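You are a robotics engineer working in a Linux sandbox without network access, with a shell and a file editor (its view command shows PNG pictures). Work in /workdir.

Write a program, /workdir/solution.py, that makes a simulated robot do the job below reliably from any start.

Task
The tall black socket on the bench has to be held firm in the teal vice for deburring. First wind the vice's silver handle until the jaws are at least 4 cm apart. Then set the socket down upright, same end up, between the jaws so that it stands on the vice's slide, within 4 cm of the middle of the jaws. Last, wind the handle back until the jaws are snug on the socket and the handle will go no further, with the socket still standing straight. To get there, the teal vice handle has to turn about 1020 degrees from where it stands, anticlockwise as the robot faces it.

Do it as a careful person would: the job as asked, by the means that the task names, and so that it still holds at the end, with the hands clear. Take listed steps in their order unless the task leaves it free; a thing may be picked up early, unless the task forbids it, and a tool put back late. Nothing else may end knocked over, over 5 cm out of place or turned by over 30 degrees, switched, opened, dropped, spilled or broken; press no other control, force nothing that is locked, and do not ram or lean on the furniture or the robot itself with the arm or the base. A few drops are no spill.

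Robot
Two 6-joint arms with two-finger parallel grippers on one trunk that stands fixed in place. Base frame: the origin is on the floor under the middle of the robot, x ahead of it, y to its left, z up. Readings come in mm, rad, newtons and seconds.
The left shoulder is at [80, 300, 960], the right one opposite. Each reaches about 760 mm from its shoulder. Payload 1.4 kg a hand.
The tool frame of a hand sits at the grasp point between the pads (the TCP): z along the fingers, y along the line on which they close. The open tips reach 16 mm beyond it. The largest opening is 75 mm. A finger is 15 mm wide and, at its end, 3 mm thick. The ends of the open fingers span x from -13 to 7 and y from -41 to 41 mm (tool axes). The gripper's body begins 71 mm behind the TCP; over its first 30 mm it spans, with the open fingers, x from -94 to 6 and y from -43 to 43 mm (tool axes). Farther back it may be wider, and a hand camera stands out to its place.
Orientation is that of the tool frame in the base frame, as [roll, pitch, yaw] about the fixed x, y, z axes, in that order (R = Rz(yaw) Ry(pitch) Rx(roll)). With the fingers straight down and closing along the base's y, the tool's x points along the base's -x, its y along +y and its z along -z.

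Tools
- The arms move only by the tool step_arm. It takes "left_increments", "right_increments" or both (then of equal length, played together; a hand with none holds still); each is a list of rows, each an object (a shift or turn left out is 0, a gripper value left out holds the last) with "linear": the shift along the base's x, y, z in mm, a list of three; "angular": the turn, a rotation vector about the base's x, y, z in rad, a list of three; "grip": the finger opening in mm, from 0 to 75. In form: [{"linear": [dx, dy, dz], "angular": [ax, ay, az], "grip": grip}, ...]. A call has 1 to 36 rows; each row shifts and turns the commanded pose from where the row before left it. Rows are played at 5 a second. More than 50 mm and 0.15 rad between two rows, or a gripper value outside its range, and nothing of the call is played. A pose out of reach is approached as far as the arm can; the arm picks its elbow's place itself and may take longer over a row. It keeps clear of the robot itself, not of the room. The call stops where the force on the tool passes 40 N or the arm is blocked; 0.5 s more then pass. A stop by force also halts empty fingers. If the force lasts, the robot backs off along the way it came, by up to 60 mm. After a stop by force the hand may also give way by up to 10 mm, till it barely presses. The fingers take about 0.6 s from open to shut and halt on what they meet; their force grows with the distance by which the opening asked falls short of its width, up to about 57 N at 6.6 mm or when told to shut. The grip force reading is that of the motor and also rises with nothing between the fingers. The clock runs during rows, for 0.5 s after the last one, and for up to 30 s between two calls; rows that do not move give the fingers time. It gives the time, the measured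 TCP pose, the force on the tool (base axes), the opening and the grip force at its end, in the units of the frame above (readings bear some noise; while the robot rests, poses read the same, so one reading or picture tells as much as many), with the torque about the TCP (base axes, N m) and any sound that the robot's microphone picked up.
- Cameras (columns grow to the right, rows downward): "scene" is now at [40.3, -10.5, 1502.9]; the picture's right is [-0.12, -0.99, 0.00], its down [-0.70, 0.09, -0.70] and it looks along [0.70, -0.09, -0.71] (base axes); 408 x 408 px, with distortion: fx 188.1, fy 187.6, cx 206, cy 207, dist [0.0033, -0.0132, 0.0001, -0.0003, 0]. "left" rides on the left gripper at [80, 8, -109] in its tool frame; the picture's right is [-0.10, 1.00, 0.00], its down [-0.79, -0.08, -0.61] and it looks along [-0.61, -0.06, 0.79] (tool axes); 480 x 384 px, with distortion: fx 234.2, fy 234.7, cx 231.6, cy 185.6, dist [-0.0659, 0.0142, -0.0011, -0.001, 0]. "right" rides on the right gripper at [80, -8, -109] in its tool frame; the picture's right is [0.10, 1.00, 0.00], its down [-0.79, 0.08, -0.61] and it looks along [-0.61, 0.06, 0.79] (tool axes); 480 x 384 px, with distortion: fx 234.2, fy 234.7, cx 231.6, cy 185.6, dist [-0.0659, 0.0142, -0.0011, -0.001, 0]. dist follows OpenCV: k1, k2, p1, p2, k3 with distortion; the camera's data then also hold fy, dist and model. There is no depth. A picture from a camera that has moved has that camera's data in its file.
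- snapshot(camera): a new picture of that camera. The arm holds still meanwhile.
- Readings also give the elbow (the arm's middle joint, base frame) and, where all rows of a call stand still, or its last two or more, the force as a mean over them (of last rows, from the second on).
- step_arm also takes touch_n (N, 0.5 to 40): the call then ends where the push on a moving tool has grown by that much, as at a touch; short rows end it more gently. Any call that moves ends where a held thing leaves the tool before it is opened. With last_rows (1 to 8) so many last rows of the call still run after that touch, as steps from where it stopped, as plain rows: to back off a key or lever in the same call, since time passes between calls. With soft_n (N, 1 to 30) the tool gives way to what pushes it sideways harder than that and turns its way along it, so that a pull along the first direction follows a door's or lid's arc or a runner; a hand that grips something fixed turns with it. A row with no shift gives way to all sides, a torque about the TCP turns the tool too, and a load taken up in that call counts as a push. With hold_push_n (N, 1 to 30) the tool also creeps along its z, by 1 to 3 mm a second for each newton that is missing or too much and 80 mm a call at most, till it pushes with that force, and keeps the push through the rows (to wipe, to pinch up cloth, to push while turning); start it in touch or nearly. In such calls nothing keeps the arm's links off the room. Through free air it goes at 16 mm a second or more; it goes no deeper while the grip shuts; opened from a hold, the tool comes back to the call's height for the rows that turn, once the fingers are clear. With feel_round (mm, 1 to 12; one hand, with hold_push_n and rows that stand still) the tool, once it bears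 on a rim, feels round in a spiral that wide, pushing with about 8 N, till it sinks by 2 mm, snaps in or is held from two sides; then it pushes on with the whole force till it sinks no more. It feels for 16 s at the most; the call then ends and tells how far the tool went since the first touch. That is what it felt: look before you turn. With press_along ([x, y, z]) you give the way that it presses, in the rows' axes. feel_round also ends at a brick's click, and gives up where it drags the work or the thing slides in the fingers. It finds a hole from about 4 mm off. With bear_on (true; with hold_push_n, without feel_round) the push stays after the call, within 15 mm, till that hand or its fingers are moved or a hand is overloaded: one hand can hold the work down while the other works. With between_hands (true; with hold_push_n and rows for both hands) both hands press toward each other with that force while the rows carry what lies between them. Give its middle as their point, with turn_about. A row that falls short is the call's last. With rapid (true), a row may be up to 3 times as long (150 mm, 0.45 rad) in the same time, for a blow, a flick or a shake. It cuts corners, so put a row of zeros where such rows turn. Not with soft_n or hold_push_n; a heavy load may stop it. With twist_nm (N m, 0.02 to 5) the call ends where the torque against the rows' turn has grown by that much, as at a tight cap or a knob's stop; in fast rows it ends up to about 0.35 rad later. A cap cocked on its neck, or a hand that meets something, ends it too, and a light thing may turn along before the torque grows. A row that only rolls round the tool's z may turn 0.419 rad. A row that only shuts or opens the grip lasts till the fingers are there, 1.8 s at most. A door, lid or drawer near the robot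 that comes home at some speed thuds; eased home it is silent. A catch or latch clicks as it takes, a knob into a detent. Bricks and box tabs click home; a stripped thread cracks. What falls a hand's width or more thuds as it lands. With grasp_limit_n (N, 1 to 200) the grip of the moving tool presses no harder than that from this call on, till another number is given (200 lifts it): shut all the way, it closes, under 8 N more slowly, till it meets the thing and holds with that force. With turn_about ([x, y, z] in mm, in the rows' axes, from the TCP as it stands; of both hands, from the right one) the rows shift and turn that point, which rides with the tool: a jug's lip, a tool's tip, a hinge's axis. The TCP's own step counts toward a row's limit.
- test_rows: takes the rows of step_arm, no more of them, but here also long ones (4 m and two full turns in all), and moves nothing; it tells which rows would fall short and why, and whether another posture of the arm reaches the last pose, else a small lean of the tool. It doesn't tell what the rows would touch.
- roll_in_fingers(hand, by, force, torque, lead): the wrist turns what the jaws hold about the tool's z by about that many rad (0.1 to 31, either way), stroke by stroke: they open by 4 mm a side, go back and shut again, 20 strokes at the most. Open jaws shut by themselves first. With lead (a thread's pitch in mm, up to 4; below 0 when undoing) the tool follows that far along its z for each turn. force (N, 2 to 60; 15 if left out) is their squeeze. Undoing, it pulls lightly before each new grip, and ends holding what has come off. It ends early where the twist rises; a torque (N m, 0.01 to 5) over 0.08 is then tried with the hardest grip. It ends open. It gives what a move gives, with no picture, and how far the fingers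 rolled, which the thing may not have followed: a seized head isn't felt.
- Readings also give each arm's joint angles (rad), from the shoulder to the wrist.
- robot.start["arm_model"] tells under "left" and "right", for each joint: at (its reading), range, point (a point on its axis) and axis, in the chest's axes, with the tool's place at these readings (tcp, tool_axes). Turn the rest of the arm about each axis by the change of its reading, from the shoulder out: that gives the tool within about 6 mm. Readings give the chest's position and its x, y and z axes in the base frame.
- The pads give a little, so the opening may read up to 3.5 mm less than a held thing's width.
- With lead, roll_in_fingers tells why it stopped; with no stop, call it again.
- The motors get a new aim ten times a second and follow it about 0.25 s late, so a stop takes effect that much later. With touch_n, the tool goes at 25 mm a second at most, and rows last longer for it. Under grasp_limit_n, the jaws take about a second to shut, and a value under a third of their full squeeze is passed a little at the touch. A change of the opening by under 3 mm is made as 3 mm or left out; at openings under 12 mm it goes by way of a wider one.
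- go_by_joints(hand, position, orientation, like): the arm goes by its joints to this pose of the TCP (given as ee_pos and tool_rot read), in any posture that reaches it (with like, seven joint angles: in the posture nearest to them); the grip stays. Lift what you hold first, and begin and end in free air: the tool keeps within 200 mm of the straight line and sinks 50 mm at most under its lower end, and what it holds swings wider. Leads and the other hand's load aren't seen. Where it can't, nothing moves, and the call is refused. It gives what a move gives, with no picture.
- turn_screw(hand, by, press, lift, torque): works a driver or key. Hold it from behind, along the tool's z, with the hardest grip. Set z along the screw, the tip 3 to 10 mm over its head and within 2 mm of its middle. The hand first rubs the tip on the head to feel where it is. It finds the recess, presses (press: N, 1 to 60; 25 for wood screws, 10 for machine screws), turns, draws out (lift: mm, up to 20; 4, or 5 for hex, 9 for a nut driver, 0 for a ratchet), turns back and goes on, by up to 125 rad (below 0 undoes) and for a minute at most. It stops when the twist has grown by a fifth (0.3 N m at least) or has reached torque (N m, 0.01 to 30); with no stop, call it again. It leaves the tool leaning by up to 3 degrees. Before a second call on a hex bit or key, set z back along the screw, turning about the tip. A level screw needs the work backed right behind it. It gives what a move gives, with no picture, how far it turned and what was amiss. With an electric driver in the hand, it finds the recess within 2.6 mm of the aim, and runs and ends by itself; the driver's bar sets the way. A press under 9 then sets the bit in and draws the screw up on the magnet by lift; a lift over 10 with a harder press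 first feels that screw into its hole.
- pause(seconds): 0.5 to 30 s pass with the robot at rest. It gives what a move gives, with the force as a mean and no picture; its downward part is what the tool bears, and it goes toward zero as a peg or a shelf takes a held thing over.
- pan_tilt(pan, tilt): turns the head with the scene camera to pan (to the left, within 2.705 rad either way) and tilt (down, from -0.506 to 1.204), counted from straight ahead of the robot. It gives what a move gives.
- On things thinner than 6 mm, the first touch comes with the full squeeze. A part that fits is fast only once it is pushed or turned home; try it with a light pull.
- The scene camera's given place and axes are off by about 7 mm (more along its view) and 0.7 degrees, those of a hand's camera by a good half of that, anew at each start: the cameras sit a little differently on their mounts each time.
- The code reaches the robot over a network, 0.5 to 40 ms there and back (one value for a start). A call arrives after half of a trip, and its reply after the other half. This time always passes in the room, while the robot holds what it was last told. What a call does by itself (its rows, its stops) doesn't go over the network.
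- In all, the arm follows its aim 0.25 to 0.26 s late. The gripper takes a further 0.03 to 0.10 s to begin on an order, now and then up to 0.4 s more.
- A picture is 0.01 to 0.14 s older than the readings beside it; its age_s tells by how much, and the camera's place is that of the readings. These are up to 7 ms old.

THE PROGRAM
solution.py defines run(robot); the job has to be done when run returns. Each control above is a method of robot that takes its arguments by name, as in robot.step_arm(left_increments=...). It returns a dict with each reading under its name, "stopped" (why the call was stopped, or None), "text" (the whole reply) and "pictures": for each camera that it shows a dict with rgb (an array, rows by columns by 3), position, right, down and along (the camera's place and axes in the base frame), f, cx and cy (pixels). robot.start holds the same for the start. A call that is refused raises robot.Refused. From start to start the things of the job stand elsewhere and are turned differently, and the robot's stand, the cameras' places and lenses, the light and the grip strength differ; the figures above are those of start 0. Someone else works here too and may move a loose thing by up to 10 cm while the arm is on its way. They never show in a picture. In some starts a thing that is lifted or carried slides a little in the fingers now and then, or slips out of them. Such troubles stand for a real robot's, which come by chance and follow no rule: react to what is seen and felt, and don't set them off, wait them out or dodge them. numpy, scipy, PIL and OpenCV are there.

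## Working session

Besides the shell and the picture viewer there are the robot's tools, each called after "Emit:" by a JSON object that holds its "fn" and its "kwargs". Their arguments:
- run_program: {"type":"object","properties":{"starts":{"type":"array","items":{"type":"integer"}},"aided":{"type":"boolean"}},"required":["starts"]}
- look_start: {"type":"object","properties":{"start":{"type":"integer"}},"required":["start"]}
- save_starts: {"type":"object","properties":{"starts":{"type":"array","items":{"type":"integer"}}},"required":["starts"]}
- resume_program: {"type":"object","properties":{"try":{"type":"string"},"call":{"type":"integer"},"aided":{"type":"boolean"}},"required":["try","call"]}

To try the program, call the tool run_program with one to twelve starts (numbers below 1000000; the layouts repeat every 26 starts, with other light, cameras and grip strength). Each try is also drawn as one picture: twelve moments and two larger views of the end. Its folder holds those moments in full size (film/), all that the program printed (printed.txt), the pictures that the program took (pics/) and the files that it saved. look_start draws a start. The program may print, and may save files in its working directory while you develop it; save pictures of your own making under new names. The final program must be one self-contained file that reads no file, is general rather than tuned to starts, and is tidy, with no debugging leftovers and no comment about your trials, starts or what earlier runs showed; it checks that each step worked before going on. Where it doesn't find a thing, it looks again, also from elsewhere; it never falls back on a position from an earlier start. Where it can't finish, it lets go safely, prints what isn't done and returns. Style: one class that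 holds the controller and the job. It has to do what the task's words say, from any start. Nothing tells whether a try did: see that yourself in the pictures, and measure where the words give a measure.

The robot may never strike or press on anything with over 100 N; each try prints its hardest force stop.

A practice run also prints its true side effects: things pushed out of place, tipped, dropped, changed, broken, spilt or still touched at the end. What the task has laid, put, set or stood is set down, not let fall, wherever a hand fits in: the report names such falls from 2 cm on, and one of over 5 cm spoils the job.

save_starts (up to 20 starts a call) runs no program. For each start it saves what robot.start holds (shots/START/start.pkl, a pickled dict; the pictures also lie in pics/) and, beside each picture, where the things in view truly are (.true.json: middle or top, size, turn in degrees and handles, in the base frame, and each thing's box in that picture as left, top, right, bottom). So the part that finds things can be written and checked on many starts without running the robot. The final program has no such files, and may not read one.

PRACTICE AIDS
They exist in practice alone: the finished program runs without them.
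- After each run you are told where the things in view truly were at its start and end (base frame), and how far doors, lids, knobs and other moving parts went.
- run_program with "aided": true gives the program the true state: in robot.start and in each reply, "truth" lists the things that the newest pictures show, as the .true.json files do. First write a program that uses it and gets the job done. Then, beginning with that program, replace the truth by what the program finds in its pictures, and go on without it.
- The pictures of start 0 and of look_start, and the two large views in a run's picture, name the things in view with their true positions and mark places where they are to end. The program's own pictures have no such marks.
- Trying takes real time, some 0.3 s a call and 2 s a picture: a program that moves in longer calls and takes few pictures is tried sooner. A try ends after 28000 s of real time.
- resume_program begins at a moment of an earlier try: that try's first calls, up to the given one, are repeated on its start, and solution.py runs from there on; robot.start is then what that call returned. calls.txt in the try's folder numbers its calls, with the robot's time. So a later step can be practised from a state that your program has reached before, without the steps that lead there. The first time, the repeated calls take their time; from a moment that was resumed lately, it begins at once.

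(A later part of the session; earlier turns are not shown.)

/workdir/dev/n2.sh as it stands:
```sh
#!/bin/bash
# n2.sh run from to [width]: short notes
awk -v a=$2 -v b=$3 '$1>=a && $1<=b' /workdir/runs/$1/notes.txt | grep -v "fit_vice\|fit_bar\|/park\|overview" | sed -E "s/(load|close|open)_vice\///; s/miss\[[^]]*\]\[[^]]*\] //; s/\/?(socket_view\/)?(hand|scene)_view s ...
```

Emit:
{"fn": "run_program", "kwargs": {"starts": [6,12,1,8,19,9,7,13,15,17,24,49], "aided": true}}

```text
start 6: the program ran to its end; ended at 156 s after 74 calls; force stops 0; side effects: none; picture: runs/022_start6/film.png
truly, at the start (base frame, mm): teal vice handle middle [583.0, 20.0, 915.0], turned to 1620.0 degrees (shut 0.0, open 2880.0); impact socket middle [660.0, -200.0, 877.0], turned -90.0 degrees; teal vice jaws top [680.0, 20.0, 937.0], turned -90.0 degrees; socket middle [650.0, 201.0, 859.0], turned -90.0 degrees; teal vice jaw middle [672.0, 20.0, 930.0], slid to 27.0 (shut 0.0, open 48.0)
truly, at the end (base frame, mm): teal vice handle middle [583.0, 20.0, 915.0], turned to 1620.0 degrees (shut 0.0, open 2880.0); impact socket middle [657.0, -146.0, 877.0], turned -94.0 degrees; teal vice jaws top [680.0, 20.0, 937.0], turned -90.0 degrees; teal vice jaw middle [672.0, 20.0, 930.0], slid to 27.0 (shut 0.0, open 48.0); socket middle [491.0, 572.0, 949.0], turned -101.0 degrees; moving half of the red hose pliers middle [497.0, 716.0, 936.0], turned to 0.0 degrees (shut 0.0, open 30.0); hose pliers middle [513.0, 708.0, 936.0], turned -85.0 degrees
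truly, parts that move: teal vice handle turns from 0 (shut) to 2880 (open) degrees: 1620 at the start, 1620 to 1620 on the way, 1620 at the end; teal vice jaw slides from 0 (shut) to 48 (open) mm: 27 at the start, 27 to 27 on the way, 27 at the end; moving half of the red hose pliers turns from 0 (shut) to 30 (open) degrees: 0 at the start, 0 to 0 on the way, 0 at the end
RESULT [ -38.4 -152.2   41. ] yaw 0 up 90 m0.00 s0.00 0

start 12: the program ran to its end; ended at 157 s after 74 calls; force stops 0; side effects: none; picture: runs/022_start12/film.png
truly, at the start (base frame, mm): teal vice handle middle [583.0, 120.0, 915.0], turned to 1620.0 degrees (shut 0.0, open 2880.0); impact socket middle [660.0, -100.0, 877.0], turned -90.0 degrees; socket middle [650.0, 301.0, 859.0], turned -90.0 degrees; teal vice jaw middle [672.0, 120.0, 930.0], slid to 27.0 (shut 0.0, open 48.0)
truly, at the end (base frame, mm): teal vice handle middle [583.0, 120.0, 915.0], turned to 1620.0 degrees (shut 0.0, open 2880.0); impact socket middle [631.0, -45.0, 877.0], turned -144.0 degrees; teal vice jaw middle [672.0, 120.0, 930.0], slid to 27.0 (shut 0.0, open 48.0); socket middle [491.0, 672.0, 949.0], turned -101.0 degrees; socket middle [650.0, 301.0, 859.0], turned -90.0 degrees
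truly, parts that move: teal vice handle turns from 0 (shut) to 2880 (open) degrees: 1620 at the start, 1620 to 1620 on the way, 1620 at the end; teal vice jaw slides from 0 (shut) to 48 (open) mm: 27 at the start, 27 to 27 on the way, 27 at the end
RESULT [ -63.2 -164.1   38.7] yaw 0 up 90 m0.00 s0.00 0

start 1: the program ran to its end; ended at 57 s after 28 calls; force stops 0; side effects: impact socket x5 tipped; impact socket x5 was dropped, not set down; impact socket was let fall 7 cm into its place; picture: runs/022_start1/film.png
truly, at the start (base frame, mm): teal vice handle middle [633.0, 70.0, 915.0], turned to 1620.0 degrees (shut 0.0, open 2880.0); impact socket middle [710.0, -150.0, 877.0], turned -90.0 degrees; socket middle [700.0, 251.0, 859.0], turned -90.0 degrees; teal vice jaw middle [722.0, 70.0, 930.0], slid to 27.0 (shut 0.0, open 48.0)
truly, at the end (base frame, mm): teal vice handle middle [633.0, 70.0, 915.0], turned to 1620.0 degrees (shut 0.0, open 2880.0); impact socket middle [758.0, -71.0, 857.0], turned -44.0 degrees; teal vice jaw middle [722.0, 70.0, 930.0], slid to 27.0 (shut 0.0, open 48.0); socket middle [541.0, 622.0, 949.0], turned -101.0 degrees; socket middle [700.0, 251.0, 859.0], turned -90.0 degrees
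truly, parts that move: teal vice handle turns from 0 (shut) to 2880 (open) degrees: 1620 at the start, 1620 to 1620 on the way, 1620 at the end; teal vice jaw slides from 0 (shut) to 48 (open) mm: 27 at the start, 27 to 27 on the way, 27 at the end
Traceback (most recent call last):
  File "solution.py", line 1375, in run
    spy.job = job = ViceJob(spy); job.run()
                                  ~~~~~~~^^
  File "solution.py", line 1396, in trial
    self.raise_socket(socket)
    ~~~~~~~~~~~~~~~~~^^^^^^^^
  File "solution.py", line 1221, in raise_socket
    hold, put = self.plan_raising(socket.middle, socket.axis, 0.3 * self.raisings)
                ~~~~~~~~~~~~~~~~~^^^^^^^^^^^^^^^^^^^^^^^^^^^^^^^^^^^^^^^^^^^^^^^^^
  File "solution.py", line 1358, in g
    r = f(self, *a, **k); note('     ' + name, show(self, r, *a)); return r
  File "solution.py", line 1203, in plan_raising
    raise RuntimeError("the socket has fallen over where it cannot be reached")
RuntimeError: the socket has fallen over where it cannot be reached

start 8: the program ran to its end; ended at 164 s after 83 calls; force stops 0; side effects: none; picture: runs/022_start8/film.png
truly, at the start (base frame, mm): teal vice handle middle [633.0, 20.0, 915.0], turned to 1620.0 degrees (shut 0.0, open 2880.0); impact socket middle [710.0, -200.0, 877.0], turned -90.0 degrees; teal vice jaws top [729.0, 20.0, 937.0], turned -90.0 degrees; socket middle [700.0, 201.0, 859.0], turned -90.0 degrees; teal vice jaw middle [722.0, 20.0, 930.0], slid to 27.0 (shut 0.0, open 48.0); moving half of the red hose pliers middle [547.0, 716.0, 936.0], turned to 0.0 degrees (shut 0.0, open 30.0)
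truly, at the end (base frame, mm): teal vice handle middle [633.0, 20.0, 915.0], turned to 1620.0 degrees (shut 0.0, open 2880.0); impact socket middle [699.0, -146.0, 877.0], turned 94.0 degrees; teal vice jaw middle [722.0, 20.0, 930.0], slid to 27.0 (shut 0.0, open 48.0); socket middle [541.0, 572.0, 949.0], turned -101.0 degrees
truly, parts that move: teal vice handle turns from 0 (shut) to 2880 (open) degrees: 1620 at the start, 1620 to 1620 on the way, 1620 at the end; teal vice jaw slides from 0 (shut) to 48 (open) mm: 27 at the start, 27 to 27 on the way, 27 at the end; moving half of the red hose pliers turns from 0 (shut) to 30 (open) degrees: 0 at the start, 0 to 0 on the way, 0 at the end
RESULT [ -36.5 -167.8   39.1] yaw 0 up 90 m0.00 s0.00 0

start 19: the program ran to its end; ended at 178 s after 87 calls; force stops 0; side effects: none; picture: runs/022_start19/film.png
truly, at the start (base frame, mm): teal vice handle middle [583.0, 70.0, 915.0], turned to 1620.0 degrees (shut 0.0, open 2880.0); impact socket middle [660.0, -150.0, 877.0], turned -90.0 degrees; socket middle [650.0, 251.0, 859.0], turned -90.0 degrees; teal vice jaw middle [672.0, 70.0, 930.0], slid to 27.0 (shut 0.0, open 48.0)
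truly, at the end (base frame, mm): teal vice handle middle [583.0, 70.0, 915.0], turned to 1620.0 degrees (shut 0.0, open 2880.0); impact socket middle [645.0, -88.0, 877.0], turned 155.0 degrees; teal vice jaw middle [672.0, 70.0, 930.0], slid to 27.0 (shut 0.0, open 48.0); socket middle [491.0, 622.0, 949.0], turned -101.0 degrees
truly, parts that move: teal vice handle turns from 0 (shut) to 2880 (open) degrees: 1620 at the start, 1620 to 1620 on the way, 1620 at the end; teal vice jaw slides from 0 (shut) to 48 (open) mm: 27 at the start, 27 to 27 on the way, 27 at the end
RESULT [ -42.2 -158.4   37.5] yaw 0 up 90 m0.00 s0.00 0

start 9: the program ran to its end; ended at 168 s after 83 calls; force stops 0; side effects: none; picture: runs/022_start9/film.png
truly, at the start (base frame, mm): teal vice handle middle [533.0, 20.0, 915.0], turned to 1620.0 degrees (shut 0.0, open 2880.0); impact socket middle [610.0, -200.0, 877.0], turned -90.0 degrees; teal vice jaws top [630.0, 20.0, 937.0], turned -90.0 degrees; socket middle [600.0, 201.0, 859.0], turned -90.0 degrees; teal vice jaw middle [622.0, 20.0, 930.0], slid to 27.0 (shut 0.0, open 48.0); moving half of the red hose pliers middle [447.0, 716.0, 936.0], turned to 0.0 degrees (shut 0.0, open 30.0)
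truly, at the end (base frame, mm): teal vice handle middle [533.0, 20.0, 915.0], turned to 1620.0 degrees (shut 0.0, open 2880.0); impact socket middle [580.0, -144.0, 877.0], turned 91.0 degrees; teal vice jaws top [630.0, 20.0, 937.0], turned -90.0 degrees; socket middle [441.0, 572.0, 949.0], turned -101.0 degrees; teal vice jaw middle [622.0, 20.0, 930.0], slid to 27.0 (shut 0.0, open 48.0); hose pliers middle [463.0, 708.0, 936.0], turned -85.0 degrees; socket middle [600.0, 201.0, 859.0], turned -90.0 degrees
truly, parts that move: teal vice handle turns from 0 (shut) to 2880 (open) degrees: 1620 at the start, 1620 to 1620 on the way, 1620 at the end; teal vice jaw slides from 0 (shut) to 48 (open) mm: 27 at the start, 27 to 27 on the way, 27 at the end; moving half of the red hose pliers turns from 0 (shut) to 30 (open) degrees: 0 at the start, 0 to 0 on the way, 0 at the end
RESULT [ -60.6 -167.9   38.5] yaw 0 up 90 m0.00 s0.00 0

start 7: the program ran to its end; ended at 54 s after 28 calls; force stops 0; side effects: impact socket x5 was dropped, not set down; impact socket was let fall 5 cm into its place; picture: runs/022_start7/film.png
truly, at the start (base frame, mm): teal vice handle middle [533.0, 70.0, 915.0], turned to 1620.0 degrees (shut 0.0, open 2880.0); impact socket middle [610.0, -150.0, 877.0], turned -90.0 degrees; teal vice jaws top [630.0, 70.0, 937.0], turned -90.0 degrees; socket middle [600.0, 251.0, 859.0], turned -90.0 degrees; teal vice jaw middle [622.0, 70.0, 930.0], slid to 27.0 (shut 0.0, open 48.0)
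truly, at the end (base frame, mm): teal vice handle middle [533.0, 70.0, 915.0], turned to 1620.0 degrees (shut 0.0, open 2880.0); impact socket middle [614.0, -108.0, 877.0], turned -86.0 degrees; teal vice jaws top [630.0, 70.0, 937.0], turned -90.0 degrees; teal vice jaw middle [622.0, 70.0, 930.0], slid to 27.0 (shut 0.0, open 48.0); socket middle [441.0, 622.0, 949.0], turned -101.0 degrees; socket middle [600.0, 251.0, 859.0], turned -90.0 degrees
truly, parts that move: teal vice handle turns from 0 (shut) to 2880 (open) degrees: 1620 at the start, 1620 to 1620 on the way, 1620 at the end; teal vice jaw slides from 0 (shut) to 48 (open) mm: 27 at the start, 27 to 27 on the way, 27 at the end
RESULT [ -27.6 -177.1   38.4] yaw 0 up 90 m0.00 s0.00 0

start 13: the program ran to its end; ended at 105 s after 51 calls; force stops 0; side effects: none; picture: runs/022_start13/film.png
truly, at the start (base frame, mm): teal vice handle middle [533.0, 120.0, 915.0], turned to 1620.0 degrees (shut 0.0, open 2880.0); impact socket middle [610.0, -100.0, 877.0], turned -90.0 degrees; socket middle [600.0, 301.0, 859.0], turned -90.0 degrees; teal vice jaw middle [622.0, 120.0, 930.0], slid to 27.0 (shut 0.0, open 48.0)
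truly, at the end (base frame, mm): teal vice handle middle [533.0, 120.0, 915.0], turned to 1620.0 degrees (shut 0.0, open 2880.0); impact socket middle [583.0, -48.0, 877.0], turned -174.0 degrees; teal vice jaw middle [622.0, 120.0, 930.0], slid to 27.0 (shut 0.0, open 48.0); socket middle [441.0, 672.0, 949.0], turned -101.0 degrees; socket middle [600.0, 301.0, 859.0], turned -90.0 degrees
truly, parts that move: teal vice handle turns from 0 (shut) to 2880 (open) degrees: 1620 at the start, 1620 to 1620 on the way, 1620 at the end; teal vice jaw slides from 0 (shut) to 48 (open) mm: 27 at the start, 27 to 27 on the way, 27 at the end
RESULT [ -53.  -167.9   35.8] yaw 0 up 90 m0.00 s0.00 0

start 15: the program ran to its end; ended at 181 s after 83 calls; force stops 0; side effects: none; picture: runs/022_start15/film.png
truly, at the start (base frame, mm): teal vice handle middle [533.0, 170.0, 915.0], turned to 1620.0 degrees (shut 0.0, open 2880.0); impact socket middle [610.0, -50.0, 877.0], turned -90.0 degrees; socket middle [600.0, 351.0, 859.0], turned -90.0 degrees; teal vice jaw middle [622.0, 170.0, 930.0], slid to 27.0 (shut 0.0, open 48.0); socket middle [441.0, 722.0, 949.0], turned -101.0 degrees
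truly, at the end (base frame, mm): teal vice handle middle [533.0, 170.0, 915.0], turned to 1620.0 degrees (shut 0.0, open 2880.0); impact socket middle [599.0, 5.0, 877.0], turned -26.0 degrees; teal vice jaw middle [622.0, 170.0, 930.0], slid to 27.0 (shut 0.0, open 48.0); socket middle [441.0, 722.0, 949.0], turned -101.0 degrees; socket middle [600.0, 351.0, 859.0], turned -90.0 degrees
truly, parts that move: teal vice handle turns from 0 (shut) to 2880 (open) degrees: 1620 at the start, 1620 to 1620 on the way, 1620 at the end; teal vice jaw slides from 0 (shut) to 48 (open) mm: 27 at the start, 27 to 27 on the way, 27 at the end
RESULT [ -40.2 -169.    38.1] yaw 0 up 90 m0.00 s0.00 0

start 17: the program ran to its end; ended at 100 s after 51 calls; force stops 0; side effects: impact socket was let fall 5 cm into its place; picture: runs/022_start17/film.png
truly, at the start (base frame, mm): teal vice handle middle [533.0, 20.0, 915.0], turned to 1620.0 degrees (shut 0.0, open 2880.0); impact socket middle [610.0, -200.0, 877.0], turned -90.0 degrees; teal vice jaws top [630.0, 20.0, 937.0], turned -90.0 degrees; socket middle [600.0, 201.0, 859.0], turned -90.0 degrees; teal vice jaw middle [622.0, 20.0, 930.0], slid to 27.0 (shut 0.0, open 48.0)
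truly, at the end (base frame, mm): teal vice handle middle [534.0, 20.0, 915.0], turned to 1606.8 degrees (shut 0.0, open 2880.0); impact socket middle [583.0, -144.0, 877.0], turned 177.0 degrees; teal vice jaws top [630.0, 20.0, 937.0], turned -90.0 degrees; socket middle [441.0, 572.0, 949.0], turned -101.0 degrees; teal vice jaw middle [622.0, 20.0, 930.0], slid to 26.8 (shut 0.0, open 48.0); hose pliers middle [463.0, 708.0, 936.0], turned -85.0 degrees; socket middle [600.0, 201.0, 859.0], turned -90.0 degrees
truly, parts that move: teal vice handle turns from 0 (shut) to 2880 (open) degrees: 1620 at the start, 1606.8 to 1620 on the way, 1606.8 at the end; teal vice jaw slides from 0 (shut) to 48 (open) mm: 27 at the start, 26.8 to 27 on the way, 26.8 at the end; moving half of the red hose pliers turns from 0 (shut) to 30 (open) degrees: 0 at the start, 0 to 0 on the way, 0 at the end
RESULT [ -56.7 -166.8   37.5] yaw 0 up 90 m0.00 s0.00 0

start 24: the program ran to its end; ended at 160 s after 74 calls; force stops 0; side effects: none; picture: runs/022_start24/film.png
truly, at the start (base frame, mm): teal vice handle middle [533.0, 170.0, 915.0], turned to 1620.0 degrees (shut 0.0, open 2880.0); impact socket middle [610.0, -50.0, 877.0], turned -90.0 degrees; socket middle [600.0, 351.0, 859.0], turned -90.0 degrees; teal vice jaw middle [622.0, 170.0, 930.0], slid to 27.0 (shut 0.0, open 48.0); socket middle [441.0, 722.0, 949.0], turned -101.0 degrees
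truly, at the end (base frame, mm): teal vice handle middle [533.0, 170.0, 915.0], turned to 1620.0 degrees (shut 0.0, open 2880.0); impact socket middle [588.0, 3.0, 877.0], turned -102.0 degrees; teal vice jaw middle [622.0, 170.0, 930.0], slid to 27.0 (shut 0.0, open 48.0); socket middle [441.0, 722.0, 949.0], turned -101.0 degrees; socket middle [600.0, 351.0, 859.0], turned -90.0 degrees
truly, parts that move: teal vice handle turns from 0 (shut) to 2880 (open) degrees: 1620 at the start, 1620 to 1620 on the way, 1620 at the end; teal vice jaw slides from 0 (shut) to 48 (open) mm: 27 at the start, 27 to 27 on the way, 27 at the end
RESULT [ -56.9 -164.    36.4] yaw 0 up 90 m0.00 s0.00 0

start 49: the program ran to its end; ended at 49 s after 27 calls; force stops 0; side effects: none; picture: runs/022_start49/film.png
truly, at the start (base frame, mm): teal vice handle middle [583.0, -30.0, 915.0], turned to 1620.0 degrees (shut 0.0, open 2880.0); impact socket middle [660.0, -250.0, 877.0], turned -90.0 degrees; teal vice jaws top [680.0, -30.0, 937.0], turned -90.0 degrees; socket middle [650.0, 151.0, 859.0], turned -90.0 degrees; teal vice jaw middle [672.0, -30.0, 930.0], slid to 27.0 (shut 0.0, open 48.0)
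truly, at the end (base frame, mm): teal vice handle middle [583.0, -30.0, 915.0], turned to 1620.0 degrees (shut 0.0, open 2880.0); impact socket middle [651.0, -250.0, 877.0], turned -113.0 degrees; teal vice jaws top [680.0, -30.0, 937.0], turned -90.0 degrees; socket middle [491.0, 522.0, 949.0], turned -101.0 degrees; teal vice jaw middle [672.0, -30.0, 930.0], slid to 27.0 (shut 0.0, open 48.0); moving half of the red hose pliers middle [497.0, 666.0, 936.0], turned to 0.0 degrees (shut 0.0, open 30.0); hose pliers middle [513.0, 658.0, 936.0], turned -85.0 degrees
truly, parts that move: teal vice handle turns from 0 (shut) to 2880 (open) degrees: 1620 at the start, 1620 to 1620 on the way, 1620 at the end; teal vice jaw slides from 0 (shut) to 48 (open) mm: 27 at the start, 27 to 27 on the way, 27 at the end; moving half of the red hose pliers turns from 0 (shut) to 30 (open) degrees: 0 at the start, 0 to 0 on the way, 0 at the end
RESULT [ -47.2 -215.5   35.8] yaw 0 up 90 m0.00 s0.00 0
```

```bash
cd /workdir && ls && cat build.sh && wc -l src/*.py && dev/n2.sh 022_start17 0 400 200 2>&1 | tail -60
```

```text
__pycache__
build.sh
dev
final.py
m1.png
m2.png
pics
runs
shots
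solution.py
src
src_v1
src_v2
start0
#!/bin/sh
cd /workdir; cat src/a_head.py src/b_geometry.py src/c_vision.py src/d_job.py > final.py
if [ "$1" = final ]; then cp final.py solution.py; else cat final.py dev/logger.py $1 > solution.py; fi
python3 -m py_compile solution.py && wc -l solution.py
   50 src/a_head.py
  215 src/b_geometry.py
  361 src/c_vision.py
  691 src/d_job.py
 1317 total
 10 pick/move r t21 at[-72.1 -229.9 76.5] el2.07 w75.0 S[-33. -220. 37.] t0
 11 pick PIC S[-33. -220. 37.] t0
 11 locate_socket [-32.3 -223.3 38.7] yaw 43 up 90 m0.00 s0.97
 12 pick/move r t23 at[-35.9 -223.6 69.3] el1.91 w75.0 S[-33. -220. 37.] t0
 13 pick PIC S[-33. -220. 37.] t0
 13 locate_socket [-32.3 -223.3 39.2] yaw 68 up 90 m0.00 s0.97
 14 pick/grip_socket/set_grip r t25 at[-35.7 -224. 69.5] el1.91 w33.4 S[-33. -220. 38.] t0
 15 pick/grip_socket/press r t27 at[-35.5 -223.3 71.2] el1.90 w33.2 S[-33. -220. 38.] t1
 16 pick/carry/move r t28 at[-35.3 -225.3 94.3] el1.87 w33.2 S[-33. -221. 60.] t1
 17 r t30 at[-21.3 -152.2 192.5] el1.58 w50.2 S[-72. -137. 17.] t90
 20 find_socket PIC S[-72. -137. 17.] t90
 20 find_socket [-72.9 -136. 17.4] yaw 135 up 0 m0.98 s0.00
 23 examine/look_from/move r t43 at[-130.6 -142.3 114.8] el1.43 w75.0 S[-72. -137. 17.] t90
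 24 examine/look_from PIC S[-72. -137. 17.] t90
 25 examine/look_from/move r t44 at[-229.5 -141.1 116. ] el1.87 w75.0 S[-72. -137. 17.] t90
 25 trace_socket [-73.4 -121.8 42. ] yaw 0 up 90 m0.39 s0.00
 25 top_sign -1.44
 25 trace_socket [-65.5 -139.2 15.1] yaw -51 up 0 m0.90 s0.00
 25 top_sign -1.51
 26 examine/look_from/move r t48 at[-114. -177.3 115. ] el1.34 w75.0 S[-72. -137. 17.] t90
 27 examine/look_from PIC S[-72. -137. 17.] t90
 28 examine/look_from/move r t50 at[-229.3 -175.7 117.9] el1.91 w75.0 S[-72. -137. 17.] t90
 28 trace_socket [-82.3 -117.5 46.6] yaw 0 up 90 m0.50 s0.00
 28 top_sign -1.23
 28 trace_socket [-67.5 -136.9 19.7] yaw -50 up 0 m0.85 s0.00
 28 top_sign -1.32
 28 examine [-65.5 -139.2 15.1] yaw 129 up -0 m0.00 s0.00
 28 plan_raising right ease 0.98 grasp [-8. 0. 0.] lean 8 pitch 70 put [-68.6 -167.3 37.5] pitch 8
 29 rs/move r t57 at[-79. -142.8 114. ] el1.05 w48.0 S[-72. -137. 17.] t90
 30 rs PIC S[-72. -137. 17.] t90
 30 trace_socket [-70.6 -137.3 15.3] yaw 130 up 0 m0.96 s0.00
 31 rs/move r t59 at[-82.1 -139.7 57.5] el1.29 w48.0 S[-72. -137. 17.] t90
 32 rs PIC S[-72. -137. 17.] t90
 32 trace_socket [-71.1 -135. 15.5] yaw 131 up 0 m0.91 s0.00
 33 rs/move r t61 at[-74.7 -137.6 25.3] el1.29 w48.0 S[-72. -137. 17.] t90
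 34 rs/grip_socket/set_grip r t63 at[-73.4 -137.1 25.1] el1.29 w33.8 S[-72. -138. 17.] t90
 35 rs/grip_socket/press r t64 at[-72.3 -137.3 25.9] el1.29 w33.8 S[-72. -137. 17.] t90
 36 rs/move r t72 at[-70.2 -169.8 49.4] el2.23 w33.6 S[-66. -166. 41.] t1
 37 rs/let_go/press r t74 at[-65.3 -167.4 45.8] el2.21 w33.6 S[-61. -164. 38.] t3
 38 rs/let_go/press r t76 at[-65.9 -167.2 44.1] el2.21 w33.6 S[-61. -164. 38.] t3
 39 rs/let_go/set_grip r t77 at[-68.7 -168.2 35.6] el2.22 w38.4 S[-60. -164. 37.] t0
 40 rs/let_go/set_grip r t78 at[-69.4 -168. 33.8] el2.22 w43.6 S[-60. -164. 37.] t0
 41 rs/move r t83 at[-230.2 -178.9 139.3] el2.77 w43.6 S[-60. -164. 37.] t0
 43 find_socket PIC S[-60. -164. 37.] t0
 43 find_socket [-60.9 -164. 37.5] yaw 0 up 90 m0.99 s0.00
 46 examine/look_from/move r t93 at[-120.3 -167.3 114.4] el1.46 w75.0 S[-60. -164. 37.] t0
 47 examine/look_from PIC S[-60. -164. 37.] t0
 48 examine/look_from/move r t95 at[-228.3 -168. 116.8] el1.94 w75.0 S[-60. -164. 37.] t0
 48 trace_socket [-56.7 -166.8 37.5] yaw 0 up 90 m0.94 s0.00
 48 top_sign 2.67
 48 trace_socket [-40.2 -165.1 25.6] yaw 9 up 0 m0.84 s0.00
 48 top_sign 1.00
 49 examine/look_from/move r t98 at[-103.4 -203.9 113.4] el1.32 w75.0 S[-60. -164. 37.] t0
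 50 examine/look_from PIC S[-60. -164. 37.] t0
 51 examine/look_from/move r t100 at[-227.3 -204. 117.4] el1.94 w75.0 S[-60. -164. 37.] t0
 51 trace_socket [-54.1 -162.8 37.4] yaw 0 up 90 m0.92 s0.00
 51 top_sign 2.00
 51 trace_socket [-44. -151.7 22.7] yaw 48 up 0 m0.80 s0.00
 51 top_sign 0.91
 51 examine [-56.7 -166.8 37.5] yaw 0 up 90 m0.00 s0.00
```

```bash
cd /workdir && cat src/a_head.py src/b_geometry.py
```

```text
"""Clamp the tall black socket in the teal bench vice.

The vice is found with the head camera. From then on every approach is corrected from a
hand camera's picture, into which a solid model of the vice or of the socket is fitted.

Lengths are in mm and poses are 4 x 4 matrices. The vice frame has its origin on the bench
under the middle of the fixed jaw's face, x pointing away from the handle and z up.
"""
from itertools import product
from types import SimpleNamespace as Record

import cv2
import numpy as np
from scipy.spatial import ConvexHull
from scipy.spatial.transform import Rotation
from scipy.stats import theilslopes

X, Y, Z = np.eye(3)
DEG = np.pi / 180
SIDES = {"left": 1, "right": -1}

# The vice and the socket.
JAW_TOP, JAW_HALF_WIDTH, SLIDE_TOP = 164.5, 60.0, 97.0
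SCREW_HEIGHT, BAR_X = 75.0, -83.5
GAP_PER_RAD = 6.0 / (2 * np.pi)
OPENING_TURN, WIDE_GAP = 1020 * DEG, 47.0
SOCKET_RADIUS, SOCKET_LENGTH, SOCKET_WEIGHT = 17.4, 75.0, 3.0
RESTING_AXES = np.array([Z] + [(np.cos(angle), np.sin(angle), 0) for angle in np.arange(0, 180, 15) * DEG])

# The arms: the six joints that move, their lag from friction (rad) and their give (rad per N m).
JOINTS = [0, 1, 3, 4, 5, 6]
FRICTION = np.array([2.0, 12.5, 7.5, 8.5, 6.0, 4.0]) / 1000
GIVE = np.array([0.0135, 0.0135, 0.013, 0.095, 0.095, 0.095])
LEAST_ELBOW, EASY_ELBOW = 0.55, 1.05
ROLL_AXIS = np.array([-44.0, 0.0, 0.0])
PARKING = np.array([[0.0, -0.55, 2.0, 1.15, 1.57, 0.0], [-0.5, -0.55, 2.0, 1.15, 1.57, 0.0]])
REACHING = np.array([0.0, 0.8, 1.3, 0.0, 1.57, 0.0])

# Working the handle and gripping the socket.
STAND_OFF, BAR_OPENING, WIDEST_ROLL, TIGHT_LAG = 40.0, 40.0, 105 * DEG, 7 * DEG
GRIP_LENGTH, ENTRY_LIFT, LYING_OPENING = 17.0, 12.0, 48.0
CLEAR_X = -230.0

# A finger as its camera sees it, in the tool frame, with y counted from the pad.
FINGER = np.array([(7, 21.7, -44), (7, 17.5, -34), (7, 13.3, -24), (7, 8.85, -14), (7, 6.05, -4),
                   (7, 4.5, 6), (7, 2.5, 16), (7, 0, 16), (-4, 0, 17.2), (-15, 0, 4.8),
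                   (-30, 0, -18), (-45, 0, -41), (-60, 0, -51)]) - (0.3, 0.3, 2.1)

# Pixels by which a dark thing's outline lies inside its true one.
BLUR = 0.3


# ---------------------------------------------------------------- geometry

def turn(vector):
    return cv2.Rodrigues(np.asarray(vector, float))[0]


def turn_between(first, second):
    """The rotation vector that takes the orientation of one pose to that of another."""
    return Rotation.from_matrix(second[:3, :3] @ first[:3, :3].T).as_rotvec()


def make_pose(position, axes):
    pose = np.eye(4)
    pose[:3, :3], pose[:3, 3] = axes, position
    return pose


def shifted(pose, shift, rotation=(0, 0, 0)):
    return make_pose(pose[:3, 3] + shift, turn(rotation) @ pose[:3, :3])


def apply(pose, points):
    return np.asarray(points, float) @ pose[:3, :3].T + pose[:3, 3]


def unit(vectors):
    return vectors / (np.linalg.norm(vectors, axis=-1, keepdims=True) + 1e-12)


def hand_axes(heading, pitch, roll=0.0):
    """Tool axes for fingers that point along a heading, pitched down, with the camera below."""
    return turn(Z * heading) @ turn(Y * pitch) @ turn(X * roll) @ np.array([-Z, Y, X]).T


def solid(kind, corners, moves=False):
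    """A convex solid: its bounding planes, its edges and the normals beside each edge."""
    corners = np.array(corners, float)
    hull = ConvexHull(corners)
    planes = hull.equations
    edges = np.array([(*np.delete(hull.simplices[face], k), face, other)
                      for face, others in enumerate(hull.neighbors) for k, other in enumerate(others)
                      if other > face and planes[face, :3] @ planes[other, :3] < 0.9999])
    distinct = np.unique(planes.round(3), axis=0, return_index=True)[1]
    return Record(kind=kind, moves=moves, corners=corners, planes=planes[distinct],
                  edges=corners[edges[:, :2]], normals=planes[edges[:, 2:], :3])


def prism(profile, half_width):
    return np.array([(x, y, z) for x, z in profile for y in (-half_width, half_width)])


def block(x0, x1, half_width, z0, z1):
    return prism(product((x0, x1), (z0, z1)), half_width)


def rod(start, end, radius, across, sides=16):
    angles = np.arange(sides) * 2 * np.pi / sides
    other = np.cross(unit(np.subtract(end, start)), across)
    ring = radius * (np.outer(np.cos(angles), across) + np.outer(np.sin(angles), other))
    return np.vstack([ring + start, ring + end])


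def bar_direction(angle):
    """Along the handle's bar; the angle grows clockwise, from 0 with the bar upright."""
    return turn(X * angle) @ -Z


def vice_solids(gap, angle=None, bench_edge=None):
    """The vice, with the handle's bar and the bench where these are known."""
    hub = Z * SCREW_HEIGHT
    moving = [("teal", prism([(-60, 48), (-60, 109.6), (-30.4, JAW_TOP), (-8.2, JAW_TOP), (-8.2, 48)], 40)),
              ("steel", block(-8.2, 0, JAW_HALF_WIDTH, 135, JAW_TOP)),
              ("handle", rod(hub - 95 * X, hub - 60 * X, 14, Z))]
    if angle is not None:
        half = 69 * bar_direction(angle)
        moving.append(("handle", rod(hub + BAR_X * X - half, hub + BAR_X * X + half, 6, X, 8)))
    fixed = [("dark", block(-8.2 - gap, 12, 21, 47.3, SLIDE_TOP - 0.5)),
             ("steel", block(1.2, 7.6, JAW_HALF_WIDTH, 135, JAW_TOP)),
             ("teal", prism([(7.6, 44), (7.6, 160), (35, 158), (57.7, 126), (57.7, 44)], 44.8)),
             ("teal", block(9, 113.5, 44.8, 44, 126)),
             ("teal", block(57.7, 128.5, 44.8, 99, 126)),
             ("teal", block(-8.4, 122, 39, 24.5, 38)),
             ("teal", rod((39.2, 0, 0), (39.2, 0, 18), 74.5, X))]
    if bench_edge is not None:
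        fixed.append(("bench", block(bench_edge, 600, 1000, -400, -0.5)))
    return ([solid(kind, corners - gap * X, True) for kind, corners in moving]
            + [solid(kind, corners) for kind, corners in fixed])


def ray_depths(solids, eye, rays):
    """For each solid and each ray, how many of the ray's lengths it takes to meet the solid."""
    depths = []
    for body in solids:
        slope = rays @ body.planes[:, :3].T + 1e-12
        meet = -(body.planes[:, :3] @ eye + body.planes[:, 3]) / slope
        enter = np.where(slope < 0, meet, -np.inf).max(-1)
        leave = np.where(slope > 0, meet, np.inf).min(-1)
        depths.append(np.where((enter < leave) & (enter > 0), enter, np.inf))
    return np.array(depths)


def clearance(solids, points):
    return min((points @ body.planes[:, :3].T + body.planes[:, 3]).max(-1).min() for body in solids)


def socket_outline(middles, axes, eye, shift=0.0):
    """Points round the outline of sockets as seen from the eye: two flanks, two ends, 8 points each."""
    middles, axes = middles[..., None, :], axes[..., None, :]
    height = ((eye - middles) * axes).sum(-1, keepdims=True)
    level = eye - middles - height * axes
    toward, aside = unit(level), unit(np.cross(axes, level))
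    graze = np.arccos(np.clip(SOCKET_RADIUS / np.linalg.norm(level, axis=-1, keepdims=True), 0, 1))
    steps = np.linspace(-0.85, 0.85, 8)[:, None] + shift
    half = SOCKET_LENGTH / 2
    pieces = []
    for sign in (1, -1):
        arc = np.where(sign * height > half, np.pi + steps * (np.pi - graze), -steps * graze) * sign
        for angle, along in ((sign * graze, sign * steps * half), (arc, sign * half)):
            pieces.append(middles + along * axes + SOCKET_RADIUS * (np.cos(angle) * toward + np.sin(angle) * aside))
    return np.concatenate(pieces, axis=-2)


def resting_height(axis):
    return SOCKET_LENGTH / 2 if abs(axis[2]) > 0.7 else SOCKET_RADIUS


def socket_frame(middle, axis, toward):
    """A frame in the socket's middle, with z along its axis and x as near to toward as can be."""
    across = unit(np.cross(axis, toward))
    return make_pose(middle, np.array([np.cross(across, axis), across, axis]).T)


def lying_holds(middle, axis, grasp):
    """The tool's poses for a grasp, given in the socket's frame, on a lying socket, each with its risk.

    A slanted hand reaches farther, but its lower finger may meet the bench and roll the socket away.
    """
    return [(socket_frame(middle, axis, turn(axis * slant * DEG) @ -Z) @ grasp, abs(slant / 48) ** 3)
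            for slant in (0, 18, -18, 28, -28, 38, -38)]


def way_down(pose):
    """The poses by which a hand comes from high over the bench down to this one."""
    near = shifted(pose, -35 * pose[:3, 2])
    return [shifted(near, 100 * Z), near, pose]


def from_front(pose):
    """The pose, straight in front of this one, that is clear of the vice and the bench."""
    return shifted(pose, X * min(CLEAR_X - pose[0, 3], 0))


def about_roll_axis(pose, shift, rotation):
    """A tool pose, turned about the wrist's roll axis where that passes the pads, and shifted."""
    axes = turn(rotation) @ pose[:3, :3]
    return make_pose(apply(pose, ROLL_AXIS) + shift - axes @ ROLL_AXIS, axes)


def pose_gap(first, second):
    """The shift and rotation with which about_roll_axis takes one tool pose to another."""
    return apply(second, ROLL_AXIS) - apply(first, ROLL_AXIS), turn_between(first, second)


def poses_between(first, second, step, angle, least=1):
    shift, rotation = pose_gap(first, second)
    count = int(max(np.linalg.norm(shift) // step + 1, np.linalg.norm(rotation) // angle + 1, least))
    return [about_roll_axis(first, shift * part, rotation * part) for part in np.arange(1, count + 1) / count]


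def arm_pose(arm, joints):
    """The tool's pose at these joint angles, and its Jacobian."""
    link, axes, points = np.eye(4), [], []
    for axis, point, angle in zip(arm.axes, arm.points, joints - arm.rest):
        axes.append(link[:3, :3] @ axis)
        points.append(apply(link, point))
        rotation = turn(axis * angle)
        link = link @ make_pose(point - rotation @ point, rotation)
    pose = link @ arm.tool
    return pose, np.c_[np.cross(axes, pose[:3, 3] - np.array(points)), axes].T


def arm_joints(arm, pose, joints):
    """The joint angles near these that come closest to a pose, and by how many mm they miss it."""
    scale = np.array([1, 1, 1, 200, 200, 200.0])
    low, high = arm.limits.T + ((0.05,), (-0.05,))
    low[2] = 0.2
    joints = np.clip(joints, low, high)
    for _ in range(40):
        reached, jacobian = arm_pose(arm, joints)
        miss = np.r_[pose[:3, 3] - reached[:3, 3], turn_between(reached, pose)] * scale
        slopes = jacobian.T * scale
        pull = slopes @ miss
        slopes[((joints <= low) & (pull < 0)) | ((joints >= high) & (pull > 0))] = 0
        change = np.linalg.solve(slopes @ slopes.T + 50 * np.eye(6), slopes @ miss)
        if np.abs(change).max() < 1e-4:
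            break
        joints = np.clip(joints + change * min(1, 0.4 / np.abs(change).max()), low, high)
    return joints, np.linalg.norm(miss)


def finger_points(opening):
    """Points on the fingers' edges at the camera's side, which hang lowest."""
    edge = np.array([np.interp(np.arange(-44, 17, 2), FINGER[:7, 2], FINGER[:7, k]) for k in range(3)]).T
    edge = np.vstack([edge * (1, part, 1) for part in (0, 0.5, 1)]) + Y * opening / 2
    return np.vstack([edge, edge * (1, -1, 1)])


def body_points(side):
    """Points on the gripper's body, the wrist and the camera."""
    body = product(range(-94, 7, 20), (-43, -22, 0, 22, 43), (-71, -101, -130))
    wrist = product((-80, -44, -8), (-36, 0, 36), range(-160, -251, -30))
    camera = np.array(list(product((-13, 13), repeat=3))) + (80, 8 * side, -109)
    return np.vstack([*body, *wrist, (30, 0, -115), (55, 0, -112), camera])
```

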